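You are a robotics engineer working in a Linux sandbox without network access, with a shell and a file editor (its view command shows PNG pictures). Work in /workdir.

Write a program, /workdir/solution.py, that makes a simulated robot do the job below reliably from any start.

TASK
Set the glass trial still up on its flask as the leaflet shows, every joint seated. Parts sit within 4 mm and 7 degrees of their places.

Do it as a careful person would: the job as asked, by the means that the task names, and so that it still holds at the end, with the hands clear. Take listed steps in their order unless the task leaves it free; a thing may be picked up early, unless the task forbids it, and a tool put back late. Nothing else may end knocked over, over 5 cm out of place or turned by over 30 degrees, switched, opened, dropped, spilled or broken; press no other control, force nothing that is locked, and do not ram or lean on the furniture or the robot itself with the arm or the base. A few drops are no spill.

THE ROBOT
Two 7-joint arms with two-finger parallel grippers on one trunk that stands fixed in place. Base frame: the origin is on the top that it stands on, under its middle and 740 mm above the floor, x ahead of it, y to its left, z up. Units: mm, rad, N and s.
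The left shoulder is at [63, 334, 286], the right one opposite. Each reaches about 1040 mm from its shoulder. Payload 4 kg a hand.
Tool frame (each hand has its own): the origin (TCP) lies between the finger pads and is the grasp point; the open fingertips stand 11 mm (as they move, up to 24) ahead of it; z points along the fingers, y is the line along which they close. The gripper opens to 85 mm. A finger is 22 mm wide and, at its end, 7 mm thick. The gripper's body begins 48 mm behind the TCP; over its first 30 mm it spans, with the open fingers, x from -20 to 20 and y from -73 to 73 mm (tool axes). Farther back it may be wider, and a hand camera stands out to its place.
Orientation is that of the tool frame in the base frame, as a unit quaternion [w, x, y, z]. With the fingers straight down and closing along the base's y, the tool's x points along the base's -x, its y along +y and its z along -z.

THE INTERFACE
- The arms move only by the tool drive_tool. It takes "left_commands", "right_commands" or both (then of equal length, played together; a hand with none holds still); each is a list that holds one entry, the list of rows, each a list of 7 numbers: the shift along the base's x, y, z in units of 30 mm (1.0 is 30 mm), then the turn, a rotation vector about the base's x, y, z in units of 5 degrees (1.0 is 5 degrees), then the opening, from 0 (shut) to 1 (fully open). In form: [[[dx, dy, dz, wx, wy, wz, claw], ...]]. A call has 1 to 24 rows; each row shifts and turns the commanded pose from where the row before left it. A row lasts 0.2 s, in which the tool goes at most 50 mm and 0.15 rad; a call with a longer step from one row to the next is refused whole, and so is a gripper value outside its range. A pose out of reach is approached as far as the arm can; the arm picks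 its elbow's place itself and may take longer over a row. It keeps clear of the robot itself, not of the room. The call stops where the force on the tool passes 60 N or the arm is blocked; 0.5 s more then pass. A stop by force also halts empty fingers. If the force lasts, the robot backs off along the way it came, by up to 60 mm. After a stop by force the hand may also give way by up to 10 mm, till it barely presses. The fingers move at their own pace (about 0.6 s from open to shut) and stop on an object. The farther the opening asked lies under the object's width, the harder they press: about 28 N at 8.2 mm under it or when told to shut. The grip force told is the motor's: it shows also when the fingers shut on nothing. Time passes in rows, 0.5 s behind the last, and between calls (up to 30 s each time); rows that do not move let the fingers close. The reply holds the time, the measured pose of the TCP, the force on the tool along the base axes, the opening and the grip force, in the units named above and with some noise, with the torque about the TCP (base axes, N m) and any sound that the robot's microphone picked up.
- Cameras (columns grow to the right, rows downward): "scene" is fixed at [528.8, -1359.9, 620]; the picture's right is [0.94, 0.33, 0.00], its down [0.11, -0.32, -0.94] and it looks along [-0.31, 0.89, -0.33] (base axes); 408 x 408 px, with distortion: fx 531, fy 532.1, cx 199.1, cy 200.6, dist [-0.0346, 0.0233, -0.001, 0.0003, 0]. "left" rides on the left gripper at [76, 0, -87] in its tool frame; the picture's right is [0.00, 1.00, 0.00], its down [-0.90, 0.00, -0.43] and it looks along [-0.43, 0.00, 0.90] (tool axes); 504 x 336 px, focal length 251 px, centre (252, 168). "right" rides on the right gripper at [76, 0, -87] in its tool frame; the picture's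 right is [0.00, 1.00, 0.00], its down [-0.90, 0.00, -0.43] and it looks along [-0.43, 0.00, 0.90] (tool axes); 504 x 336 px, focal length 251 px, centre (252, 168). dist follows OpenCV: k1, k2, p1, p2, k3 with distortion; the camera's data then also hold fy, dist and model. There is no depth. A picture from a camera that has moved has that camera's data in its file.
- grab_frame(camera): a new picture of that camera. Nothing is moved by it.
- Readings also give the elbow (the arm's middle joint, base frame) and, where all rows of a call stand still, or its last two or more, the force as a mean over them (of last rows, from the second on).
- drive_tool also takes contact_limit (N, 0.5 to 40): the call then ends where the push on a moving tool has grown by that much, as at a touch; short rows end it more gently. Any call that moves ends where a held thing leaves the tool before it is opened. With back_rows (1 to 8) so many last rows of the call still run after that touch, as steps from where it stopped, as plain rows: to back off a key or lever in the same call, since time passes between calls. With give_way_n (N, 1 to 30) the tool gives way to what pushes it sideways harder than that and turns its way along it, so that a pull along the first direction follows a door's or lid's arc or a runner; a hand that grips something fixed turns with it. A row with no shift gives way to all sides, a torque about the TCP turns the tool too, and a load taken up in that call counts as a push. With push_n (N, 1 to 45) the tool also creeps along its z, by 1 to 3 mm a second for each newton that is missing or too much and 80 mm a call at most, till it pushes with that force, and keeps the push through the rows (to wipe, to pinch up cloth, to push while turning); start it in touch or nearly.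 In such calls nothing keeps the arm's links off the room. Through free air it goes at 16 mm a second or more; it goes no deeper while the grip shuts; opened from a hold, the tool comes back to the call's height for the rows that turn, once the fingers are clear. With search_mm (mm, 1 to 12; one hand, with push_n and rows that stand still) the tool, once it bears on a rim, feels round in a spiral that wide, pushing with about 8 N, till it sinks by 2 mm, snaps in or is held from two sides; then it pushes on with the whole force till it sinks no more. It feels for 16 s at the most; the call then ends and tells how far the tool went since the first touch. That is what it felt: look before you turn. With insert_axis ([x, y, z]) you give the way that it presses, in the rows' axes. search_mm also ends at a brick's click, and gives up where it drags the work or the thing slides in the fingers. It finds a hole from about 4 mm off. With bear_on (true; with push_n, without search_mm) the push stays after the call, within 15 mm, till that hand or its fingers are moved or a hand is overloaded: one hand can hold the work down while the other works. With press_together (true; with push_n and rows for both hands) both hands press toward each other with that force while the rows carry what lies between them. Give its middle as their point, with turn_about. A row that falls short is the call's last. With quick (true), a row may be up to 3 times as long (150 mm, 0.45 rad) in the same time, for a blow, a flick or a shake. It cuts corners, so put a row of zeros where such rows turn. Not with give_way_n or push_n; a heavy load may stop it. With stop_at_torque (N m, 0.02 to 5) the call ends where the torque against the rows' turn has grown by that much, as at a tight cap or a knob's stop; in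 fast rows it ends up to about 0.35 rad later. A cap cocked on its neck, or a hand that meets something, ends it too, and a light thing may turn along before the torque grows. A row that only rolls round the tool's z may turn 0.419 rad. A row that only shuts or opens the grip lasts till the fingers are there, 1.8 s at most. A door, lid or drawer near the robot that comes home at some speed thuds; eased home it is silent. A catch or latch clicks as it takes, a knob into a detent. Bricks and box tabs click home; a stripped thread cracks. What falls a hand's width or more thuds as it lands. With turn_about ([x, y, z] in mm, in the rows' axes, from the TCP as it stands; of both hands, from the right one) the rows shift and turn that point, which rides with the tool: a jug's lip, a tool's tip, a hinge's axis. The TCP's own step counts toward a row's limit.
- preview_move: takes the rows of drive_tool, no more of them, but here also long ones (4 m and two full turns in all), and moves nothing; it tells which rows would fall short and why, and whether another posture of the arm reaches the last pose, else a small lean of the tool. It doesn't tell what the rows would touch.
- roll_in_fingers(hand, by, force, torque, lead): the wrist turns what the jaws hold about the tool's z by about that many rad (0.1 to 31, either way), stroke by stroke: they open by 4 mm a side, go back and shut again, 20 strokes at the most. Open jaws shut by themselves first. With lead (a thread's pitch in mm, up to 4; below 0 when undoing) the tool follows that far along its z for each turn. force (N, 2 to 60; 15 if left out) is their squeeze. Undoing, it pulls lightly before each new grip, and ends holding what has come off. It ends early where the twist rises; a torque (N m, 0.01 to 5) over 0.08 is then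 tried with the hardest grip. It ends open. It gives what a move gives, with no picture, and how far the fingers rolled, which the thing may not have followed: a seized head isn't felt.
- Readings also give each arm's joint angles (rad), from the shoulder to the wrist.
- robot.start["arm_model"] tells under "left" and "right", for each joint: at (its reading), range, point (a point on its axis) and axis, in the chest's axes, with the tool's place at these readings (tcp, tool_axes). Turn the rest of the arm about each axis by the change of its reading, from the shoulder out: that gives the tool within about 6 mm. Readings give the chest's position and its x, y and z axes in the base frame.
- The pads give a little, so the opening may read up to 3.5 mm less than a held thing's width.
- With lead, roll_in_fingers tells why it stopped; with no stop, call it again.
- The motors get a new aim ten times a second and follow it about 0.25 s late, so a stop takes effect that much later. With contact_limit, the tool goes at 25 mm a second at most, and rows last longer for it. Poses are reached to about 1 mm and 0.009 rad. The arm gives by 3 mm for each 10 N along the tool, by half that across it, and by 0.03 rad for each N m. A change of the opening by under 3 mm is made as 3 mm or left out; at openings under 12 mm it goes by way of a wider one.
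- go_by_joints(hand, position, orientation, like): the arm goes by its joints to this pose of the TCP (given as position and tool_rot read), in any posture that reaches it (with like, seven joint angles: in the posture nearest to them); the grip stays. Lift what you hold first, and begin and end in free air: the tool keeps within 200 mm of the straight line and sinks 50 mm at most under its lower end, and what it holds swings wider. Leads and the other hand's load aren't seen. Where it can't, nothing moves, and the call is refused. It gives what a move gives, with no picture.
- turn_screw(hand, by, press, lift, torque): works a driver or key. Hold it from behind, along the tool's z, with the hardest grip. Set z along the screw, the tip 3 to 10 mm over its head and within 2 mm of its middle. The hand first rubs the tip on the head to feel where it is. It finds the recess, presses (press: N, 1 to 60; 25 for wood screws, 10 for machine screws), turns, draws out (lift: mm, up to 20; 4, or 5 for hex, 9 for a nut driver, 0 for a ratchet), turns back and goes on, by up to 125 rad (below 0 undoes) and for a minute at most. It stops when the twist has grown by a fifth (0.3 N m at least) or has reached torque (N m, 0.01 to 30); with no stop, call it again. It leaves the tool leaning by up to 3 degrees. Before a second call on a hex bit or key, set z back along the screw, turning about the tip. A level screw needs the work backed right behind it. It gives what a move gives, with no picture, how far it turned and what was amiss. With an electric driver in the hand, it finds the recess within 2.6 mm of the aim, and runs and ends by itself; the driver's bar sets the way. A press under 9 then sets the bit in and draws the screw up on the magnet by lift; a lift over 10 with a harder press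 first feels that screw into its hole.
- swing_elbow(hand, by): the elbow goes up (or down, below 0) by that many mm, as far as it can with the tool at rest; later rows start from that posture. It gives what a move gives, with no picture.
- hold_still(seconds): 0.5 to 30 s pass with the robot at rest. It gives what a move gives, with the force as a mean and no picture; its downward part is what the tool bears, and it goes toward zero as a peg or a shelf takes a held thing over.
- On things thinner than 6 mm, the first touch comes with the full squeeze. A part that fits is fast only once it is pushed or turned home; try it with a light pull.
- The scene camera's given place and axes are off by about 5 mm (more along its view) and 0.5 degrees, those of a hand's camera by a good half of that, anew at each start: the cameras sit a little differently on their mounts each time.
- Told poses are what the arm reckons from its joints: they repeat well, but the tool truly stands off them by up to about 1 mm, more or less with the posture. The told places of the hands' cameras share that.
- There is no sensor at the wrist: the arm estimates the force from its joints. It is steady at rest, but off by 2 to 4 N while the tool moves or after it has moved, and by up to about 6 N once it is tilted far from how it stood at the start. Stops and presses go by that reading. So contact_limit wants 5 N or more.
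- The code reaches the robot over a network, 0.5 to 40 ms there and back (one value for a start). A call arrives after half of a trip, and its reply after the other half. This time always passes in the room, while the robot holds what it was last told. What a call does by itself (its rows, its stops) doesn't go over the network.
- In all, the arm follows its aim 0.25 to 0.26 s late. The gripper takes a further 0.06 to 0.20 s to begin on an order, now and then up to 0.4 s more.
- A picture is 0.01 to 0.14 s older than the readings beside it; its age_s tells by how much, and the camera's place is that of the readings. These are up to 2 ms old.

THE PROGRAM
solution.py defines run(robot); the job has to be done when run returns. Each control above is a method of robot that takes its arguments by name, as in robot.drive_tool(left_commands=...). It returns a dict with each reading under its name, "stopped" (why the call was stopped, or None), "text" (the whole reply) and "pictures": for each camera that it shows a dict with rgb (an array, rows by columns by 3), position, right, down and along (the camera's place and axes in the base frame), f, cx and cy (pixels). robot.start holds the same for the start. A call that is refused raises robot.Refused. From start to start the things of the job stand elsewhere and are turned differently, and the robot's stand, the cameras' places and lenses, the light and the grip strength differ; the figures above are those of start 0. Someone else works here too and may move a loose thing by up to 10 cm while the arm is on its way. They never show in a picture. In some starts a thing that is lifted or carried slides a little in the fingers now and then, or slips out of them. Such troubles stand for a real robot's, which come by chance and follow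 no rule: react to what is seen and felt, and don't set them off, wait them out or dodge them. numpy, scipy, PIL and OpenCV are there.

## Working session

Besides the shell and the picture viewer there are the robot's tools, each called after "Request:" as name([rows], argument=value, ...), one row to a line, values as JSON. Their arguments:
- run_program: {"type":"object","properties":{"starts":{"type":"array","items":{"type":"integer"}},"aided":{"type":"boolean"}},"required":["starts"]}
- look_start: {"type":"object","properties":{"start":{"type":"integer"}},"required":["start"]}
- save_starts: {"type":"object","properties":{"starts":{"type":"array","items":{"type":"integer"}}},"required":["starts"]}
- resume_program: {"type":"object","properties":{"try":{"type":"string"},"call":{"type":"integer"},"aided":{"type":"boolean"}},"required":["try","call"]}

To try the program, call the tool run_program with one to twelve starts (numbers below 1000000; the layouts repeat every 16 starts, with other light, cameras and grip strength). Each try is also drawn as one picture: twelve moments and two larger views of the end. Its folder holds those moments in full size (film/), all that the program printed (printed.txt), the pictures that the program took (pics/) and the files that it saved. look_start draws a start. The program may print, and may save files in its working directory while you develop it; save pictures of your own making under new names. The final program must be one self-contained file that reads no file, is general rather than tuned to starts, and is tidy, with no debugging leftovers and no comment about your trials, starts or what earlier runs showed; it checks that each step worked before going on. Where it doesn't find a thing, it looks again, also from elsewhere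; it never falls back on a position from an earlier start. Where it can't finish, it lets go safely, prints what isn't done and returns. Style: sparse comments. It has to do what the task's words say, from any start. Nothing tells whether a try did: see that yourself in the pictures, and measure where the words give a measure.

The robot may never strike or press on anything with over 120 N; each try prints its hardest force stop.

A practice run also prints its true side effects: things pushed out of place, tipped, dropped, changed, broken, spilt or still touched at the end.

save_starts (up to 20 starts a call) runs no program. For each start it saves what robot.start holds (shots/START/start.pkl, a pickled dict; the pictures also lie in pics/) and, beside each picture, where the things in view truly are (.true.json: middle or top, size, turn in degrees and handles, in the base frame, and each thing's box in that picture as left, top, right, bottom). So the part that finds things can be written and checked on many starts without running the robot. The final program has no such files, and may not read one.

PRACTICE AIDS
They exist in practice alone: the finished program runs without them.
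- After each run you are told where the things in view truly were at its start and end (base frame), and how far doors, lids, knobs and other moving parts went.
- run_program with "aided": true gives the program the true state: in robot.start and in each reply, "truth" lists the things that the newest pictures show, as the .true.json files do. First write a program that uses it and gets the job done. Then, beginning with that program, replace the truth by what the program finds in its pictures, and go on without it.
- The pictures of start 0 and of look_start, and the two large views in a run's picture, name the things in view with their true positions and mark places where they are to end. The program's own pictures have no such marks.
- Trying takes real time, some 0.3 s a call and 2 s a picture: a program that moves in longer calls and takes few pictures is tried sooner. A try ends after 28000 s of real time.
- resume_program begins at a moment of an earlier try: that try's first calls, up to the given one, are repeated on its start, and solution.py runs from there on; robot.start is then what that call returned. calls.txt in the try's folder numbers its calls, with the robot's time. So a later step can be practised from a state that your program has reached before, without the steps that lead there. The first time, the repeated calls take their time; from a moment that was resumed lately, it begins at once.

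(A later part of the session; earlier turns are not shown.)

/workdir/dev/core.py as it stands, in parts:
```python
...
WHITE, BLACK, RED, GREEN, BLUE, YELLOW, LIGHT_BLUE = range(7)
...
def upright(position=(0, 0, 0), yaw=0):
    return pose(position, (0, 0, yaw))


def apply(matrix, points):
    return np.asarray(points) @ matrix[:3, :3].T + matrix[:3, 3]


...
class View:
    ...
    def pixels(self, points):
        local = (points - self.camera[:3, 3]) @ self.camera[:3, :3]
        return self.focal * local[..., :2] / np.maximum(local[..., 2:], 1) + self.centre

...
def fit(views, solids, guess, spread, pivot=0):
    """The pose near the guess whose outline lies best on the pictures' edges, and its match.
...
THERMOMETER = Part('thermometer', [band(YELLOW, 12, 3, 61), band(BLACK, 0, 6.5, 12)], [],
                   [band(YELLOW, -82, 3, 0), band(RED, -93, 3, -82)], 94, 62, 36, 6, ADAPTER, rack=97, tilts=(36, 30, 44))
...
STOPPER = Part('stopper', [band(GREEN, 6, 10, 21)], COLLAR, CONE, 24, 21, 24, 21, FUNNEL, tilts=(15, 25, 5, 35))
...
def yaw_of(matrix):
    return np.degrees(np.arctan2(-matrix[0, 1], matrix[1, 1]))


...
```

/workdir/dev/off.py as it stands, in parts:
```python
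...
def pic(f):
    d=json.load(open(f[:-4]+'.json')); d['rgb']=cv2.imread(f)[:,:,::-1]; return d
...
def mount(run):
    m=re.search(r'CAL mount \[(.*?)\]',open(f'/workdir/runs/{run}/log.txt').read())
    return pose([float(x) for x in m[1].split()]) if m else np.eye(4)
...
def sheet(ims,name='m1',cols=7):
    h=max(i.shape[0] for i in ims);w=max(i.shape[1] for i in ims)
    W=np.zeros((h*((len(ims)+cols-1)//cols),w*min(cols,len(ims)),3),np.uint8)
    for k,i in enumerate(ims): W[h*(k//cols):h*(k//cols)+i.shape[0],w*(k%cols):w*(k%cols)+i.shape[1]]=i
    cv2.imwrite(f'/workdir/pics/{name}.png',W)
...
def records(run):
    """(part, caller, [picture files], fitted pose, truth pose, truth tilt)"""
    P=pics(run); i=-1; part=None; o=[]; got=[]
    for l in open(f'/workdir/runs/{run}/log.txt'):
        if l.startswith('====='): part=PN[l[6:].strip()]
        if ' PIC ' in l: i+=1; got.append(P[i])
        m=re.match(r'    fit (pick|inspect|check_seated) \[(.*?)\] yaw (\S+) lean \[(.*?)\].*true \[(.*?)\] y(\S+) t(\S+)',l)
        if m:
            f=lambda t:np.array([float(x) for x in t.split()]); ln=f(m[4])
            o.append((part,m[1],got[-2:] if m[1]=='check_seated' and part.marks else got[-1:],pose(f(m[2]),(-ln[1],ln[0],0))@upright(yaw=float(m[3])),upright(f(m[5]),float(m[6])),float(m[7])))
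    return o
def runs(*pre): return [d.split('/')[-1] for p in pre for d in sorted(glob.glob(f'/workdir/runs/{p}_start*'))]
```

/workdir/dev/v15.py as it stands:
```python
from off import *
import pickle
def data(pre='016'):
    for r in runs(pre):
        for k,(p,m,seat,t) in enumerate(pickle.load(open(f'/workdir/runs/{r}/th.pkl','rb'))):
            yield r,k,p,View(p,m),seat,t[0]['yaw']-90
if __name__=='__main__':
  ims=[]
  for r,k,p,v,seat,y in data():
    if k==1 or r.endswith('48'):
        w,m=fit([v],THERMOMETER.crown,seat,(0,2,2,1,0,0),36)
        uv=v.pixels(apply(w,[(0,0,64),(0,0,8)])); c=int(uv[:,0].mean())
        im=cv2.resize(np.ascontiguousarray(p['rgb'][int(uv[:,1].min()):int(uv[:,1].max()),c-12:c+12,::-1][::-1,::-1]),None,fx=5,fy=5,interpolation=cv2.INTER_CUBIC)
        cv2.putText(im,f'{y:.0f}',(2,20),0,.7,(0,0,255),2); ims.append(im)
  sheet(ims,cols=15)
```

View /workdir/pics/m1.png

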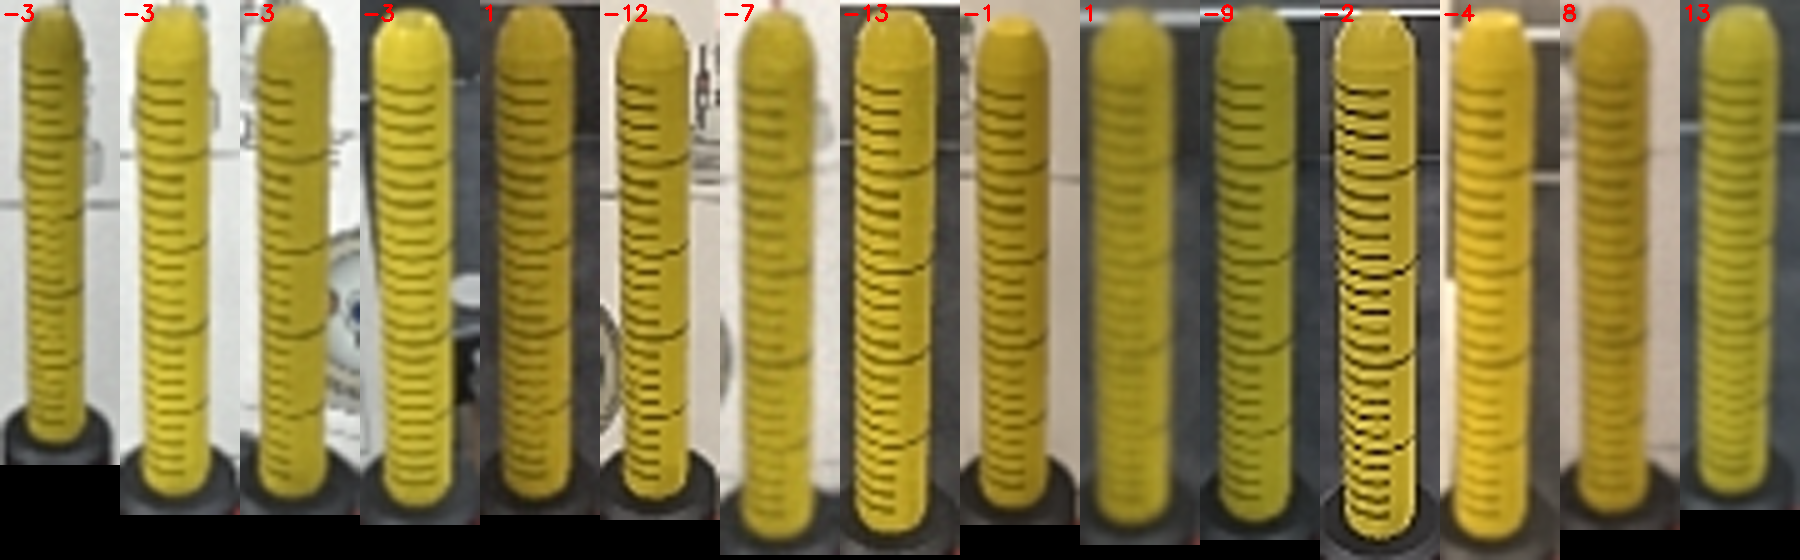

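```bash
cd /workdir/dev; cat > v16.py <<'E'
from v15 import *
def prof(v,seat,per=2):
    w,m=fit([v],THERMOMETER.crown,seat,(0,2,2,1,0,0),36)
    A=np.arange(-50,71,2.); a,h=np.meshgrid(np.radians(A),np.arange(18,54,0.2))
    P=apply(w,np.dstack([3*np.cos(a),3*np.sin(a),h]))
    sh=cv2.remap(v.layers[WHITE],v.pixels(P).astype(np.float32),None,cv2.INTER_CUBIC)
    sh=sh/sh.mean(0)-1
    return A,sh,h[:,0],w
if __name__=='__main__':
  ims=[]
  for r,k,p,v,seat,y in data():
    if k==1:
        A,sh,h,w=prof(v,seat)
        pers=np.arange(1.7,2.4,.02); amp=[abs(np.exp(2j*np.pi*h/q)@sh)[5:20].mean() for q in pers]; q=pers[np.argmax(amp)]
        rip=abs(np.exp(2j*np.pi*h/q)@sh)/len(h)
        print(r,y,round(yaw_of(seat),1),round(q,2),(rip[::3]*1000).astype(int))
        im=cv2.resize(np.clip(128+sh*500,0,255).astype(np.uint8),None,fx=2,fy=2); im=np.dstack([im]*3); cv2.putText(im,f'{y:.0f}',(2,20),0,.7,(0,0,255),2); ims.append(im)
  sheet(ims,cols=12)
E
python3 v16.py
```

```text
016_start48 -3.0 -0.1 1.82 [ 74  80  78  83  96 104 104 102 101 104 103  76  37  20  16  17  16  13  11   8   6]
016_start49 1.0 -0.0 1.82 [ 77  87  98 104 102  98  93  93  94  93  91  75  52  34  23  20  16  13  11  10  10]
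016_start50 -12.0 0.0 1.8 [131 139 139 131 139 157 167 172 171 158  82  22  25  27  28  31  28  24  21  17  12]
016_start51 -7.0 0.0 1.82 [45 48 53 56 57 57 58 61 60 54 38 22 15 11 10  8  6  5  4  4  3]
016_start52 -13.0 -0.0 1.82 [131 135 131 142 138 144 149 149 152 143  76  27  24  24  27  28  26  23  20  16  14]
016_start53 -1.0 -0.1 1.8 [ 79  96 104 100  94  97 105 113 116 117 111  89  44  17  17  19  18  15  12   9   5]
016_start54 1.0 0.1 1.82 [21 24 26 28 31 33 34 35 35 36 33 26 16  9  7  5  4  3  3  3  3]
016_start55 -9.0 -0.0 1.82 [ 94 102 110 114 111 109 112 114 113  94  59  30  21  23  22  17  16  16  15  12  11]
016_start56 -2.0 0.1 1.8 [186 222 218 193 194 202 206 209 209 211 220 211  80  19  44  51  38  34  37  31  24]
016_start57 -4.0 -0.2 1.82 [54 60 64 69 70 72 72 73 76 75 66 44 23 16 14 13 12 10  8  7  7]
016_start58 8.0 0.3 1.82 [27 34 39 42 43 44 47 50 50 49 48 47 40 29 18 11  7  5  3  2  2]
016_start59 13.0 -0.1 1.82 [34 41 47 52 50 48 50 53 55 56 53 50 47 43 34 21 11  7  5  5  4]
```

View /workdir/pics/m1.png

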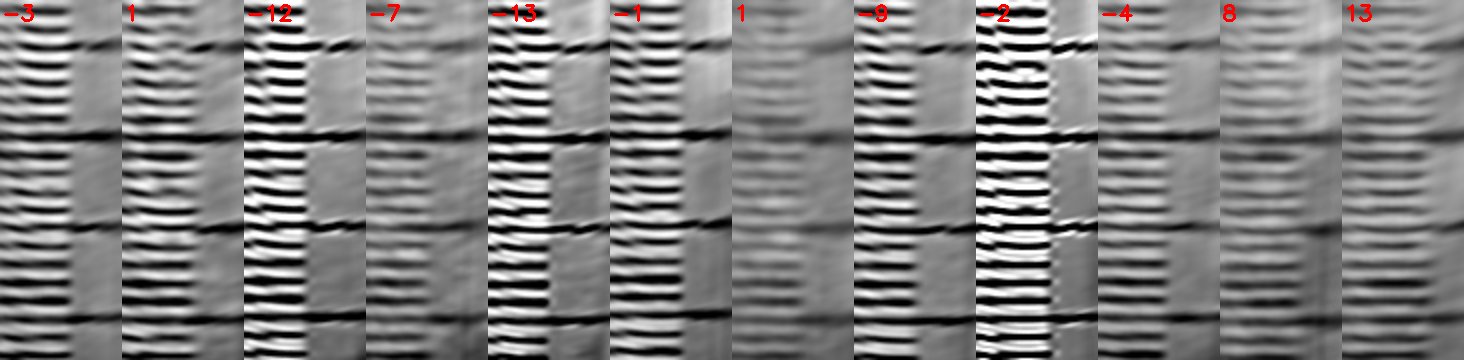

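```bash
cd /workdir/dev; cat > v17.py <<'E'
from v15 import *
def read_scale(view, where):
    where, _ = fit([view], THERMOMETER.crown, where, (0, 2, 2, 1, 0, 0), THERMOMETER.grip)
    angles, heights = np.arange(-30, 71), np.arange(18, 54, 0.2)
    turn, height = np.meshgrid(np.radians(angles), heights)
    flat = view.pixels(apply(where, np.dstack([3 * np.cos(turn), 3 * np.sin(turn), height])))
    shade = cv2.remap(view.layers[WHITE], flat.astype(np.float32), None, cv2.INTER_CUBIC)
    ripple = abs(np.exp(2j * np.pi * heights / 1.82) @ (shade / shade.mean(0) - 1))
    drop=np.maximum(ripple[:-16]-ripple[16:],0)**3
    return np.average(angles[8:-8],weights=drop)+yaw_of(where), angles[8:-8][np.argmax(drop)]+yaw_of(where)
E={}
for r,k,p,v,seat,y in data():
    a,b=read_scale(v,seat); E.setdefault(k,[]).append((a-y,b-y))
for k in E:
    e=np.array(E[k]); print(k,e.mean(0),e.std(0),e[:,0],e[:,1])
E
python3 v17.py
```

```text
0 [19.8 20.1] [2.1 2.7] [22.8 20.1 18.9 18.4 20.9 20.8 19.8 19.3 22.6 19.1 21.  14.4] [23.9 21.  19.  17.  21.  19.9 19.1 20.  24.1 19.8 22.3 13.9]
1 [20.4 20.1] [1.8 1.9] [21.3 19.8 20.8 17.9 22.2 20.4 18.2 17.5 22.3 19.5 21.  23.7] [20.9 19.  21.  18.  22.  20.9 18.1 17.  21.1 18.8 20.3 23.9]
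2 [19.8 19.9] [1.6 1.9] [19.8 17.5 18.7 19.3 19.1 21.4 22.2 17.2 21.5 22.  19.2 20.2] [19.9 17.  19.  19.  19.  21.9 23.1 17.  22.1 21.8 19.3 19.9]
3 [20.9 21.6] [2.7 2. ] [18.1 20.9 19.5 21.3 23.4 25.3 22.5 20.2 21.2 22.6 21.6 14. ] [18.9 22.  19.  21.  24.  24.9 24.1 19.  21.1 22.8 21.3 20.9]
```

```bash
cd /workdir/dev; cat > v18.py <<'E'
from off import *
ims=[]
for r in runs('016')[:10]:
    for part,who,files,T,TT,tilt in records(r):
        if part is STOPPER and who in('check_seated',):
            p=pic(files[0]); v=View(p,mount(r)); uv=v.pixels(apply(T,(0,0,10))).astype(int)
            im=cv2.resize(np.ascontiguousarray(p['rgb'][uv[1]-32:uv[1]+32,uv[0]-32:uv[0]+32,::-1][::-1,::-1]),None,fx=5,fy=5,interpolation=cv2.INTER_CUBIC)
            cv2.putText(im,f'{yaw_of(TT):.0f}',(2,20),0,.7,(0,0,255),2); ims.append(im)
sheet(ims,cols=5)
E
python3 v18.py
```

```text
(no output)
```

View /workdir/pics/m1.png

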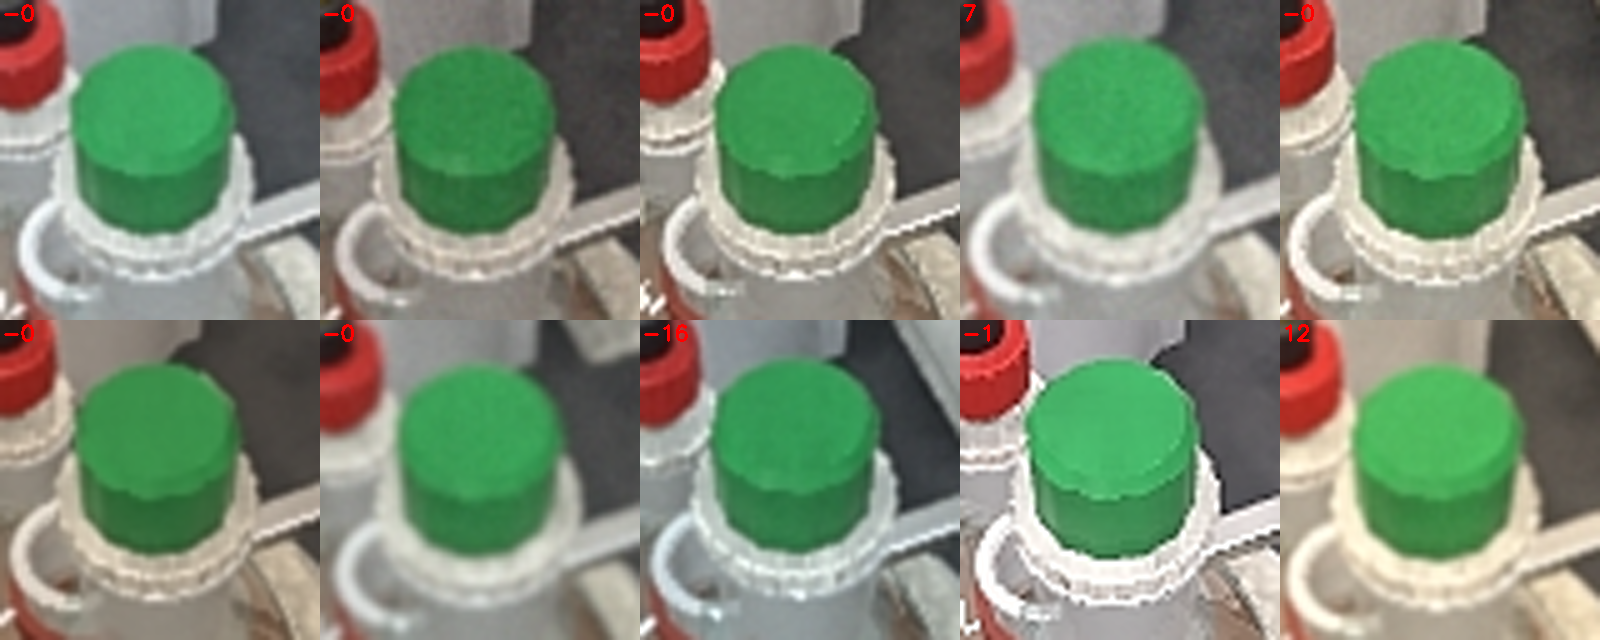

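```bash
cd /workdir/dev; cat > v19.py <<'E'
from off import *
import matplotlib; matplotlib.use('Agg'); import matplotlib.pyplot as plt
E
python3 v19.py 2>&1 | tail -1; cat > v19.py <<'E'
from off import *
ims=[]
for r in ['016_start56','016_start50','016_start52','016_start55','016_start57','016_start54']:
    for part,who,files,T,TT,tilt in records(r):
        if part is STOPPER and who in('check_seated','pick'):
            p=pic(files[0]); v=View(p,mount(r)); row=[]
            for z in (4,19):
                a,rad=np.meshgrid(np.radians(np.arange(-180,180,1.)),np.arange(7,13,.1))
                P=apply(upright(T[:3,3]),np.dstack([rad*np.cos(a),rad*np.sin(a),z+0*a]))
                row.append(cv2.remap(np.ascontiguousarray(p['rgb'][:,:,::-1]),v.pixels(P).astype(np.float32),None,cv2.INTER_CUBIC))
            im=cv2.resize(np.hstack(row),None,fx=2.5,fy=1.5); cv2.putText(im,f'{yaw_of(TT):.0f}',(2,20),0,.7,(0,0,255),2); ims.append(im)
sheet(ims,cols=1)
E
python3 v19.py
```

```text
ModuleNotFoundError: No module named 'matplotlib'
```

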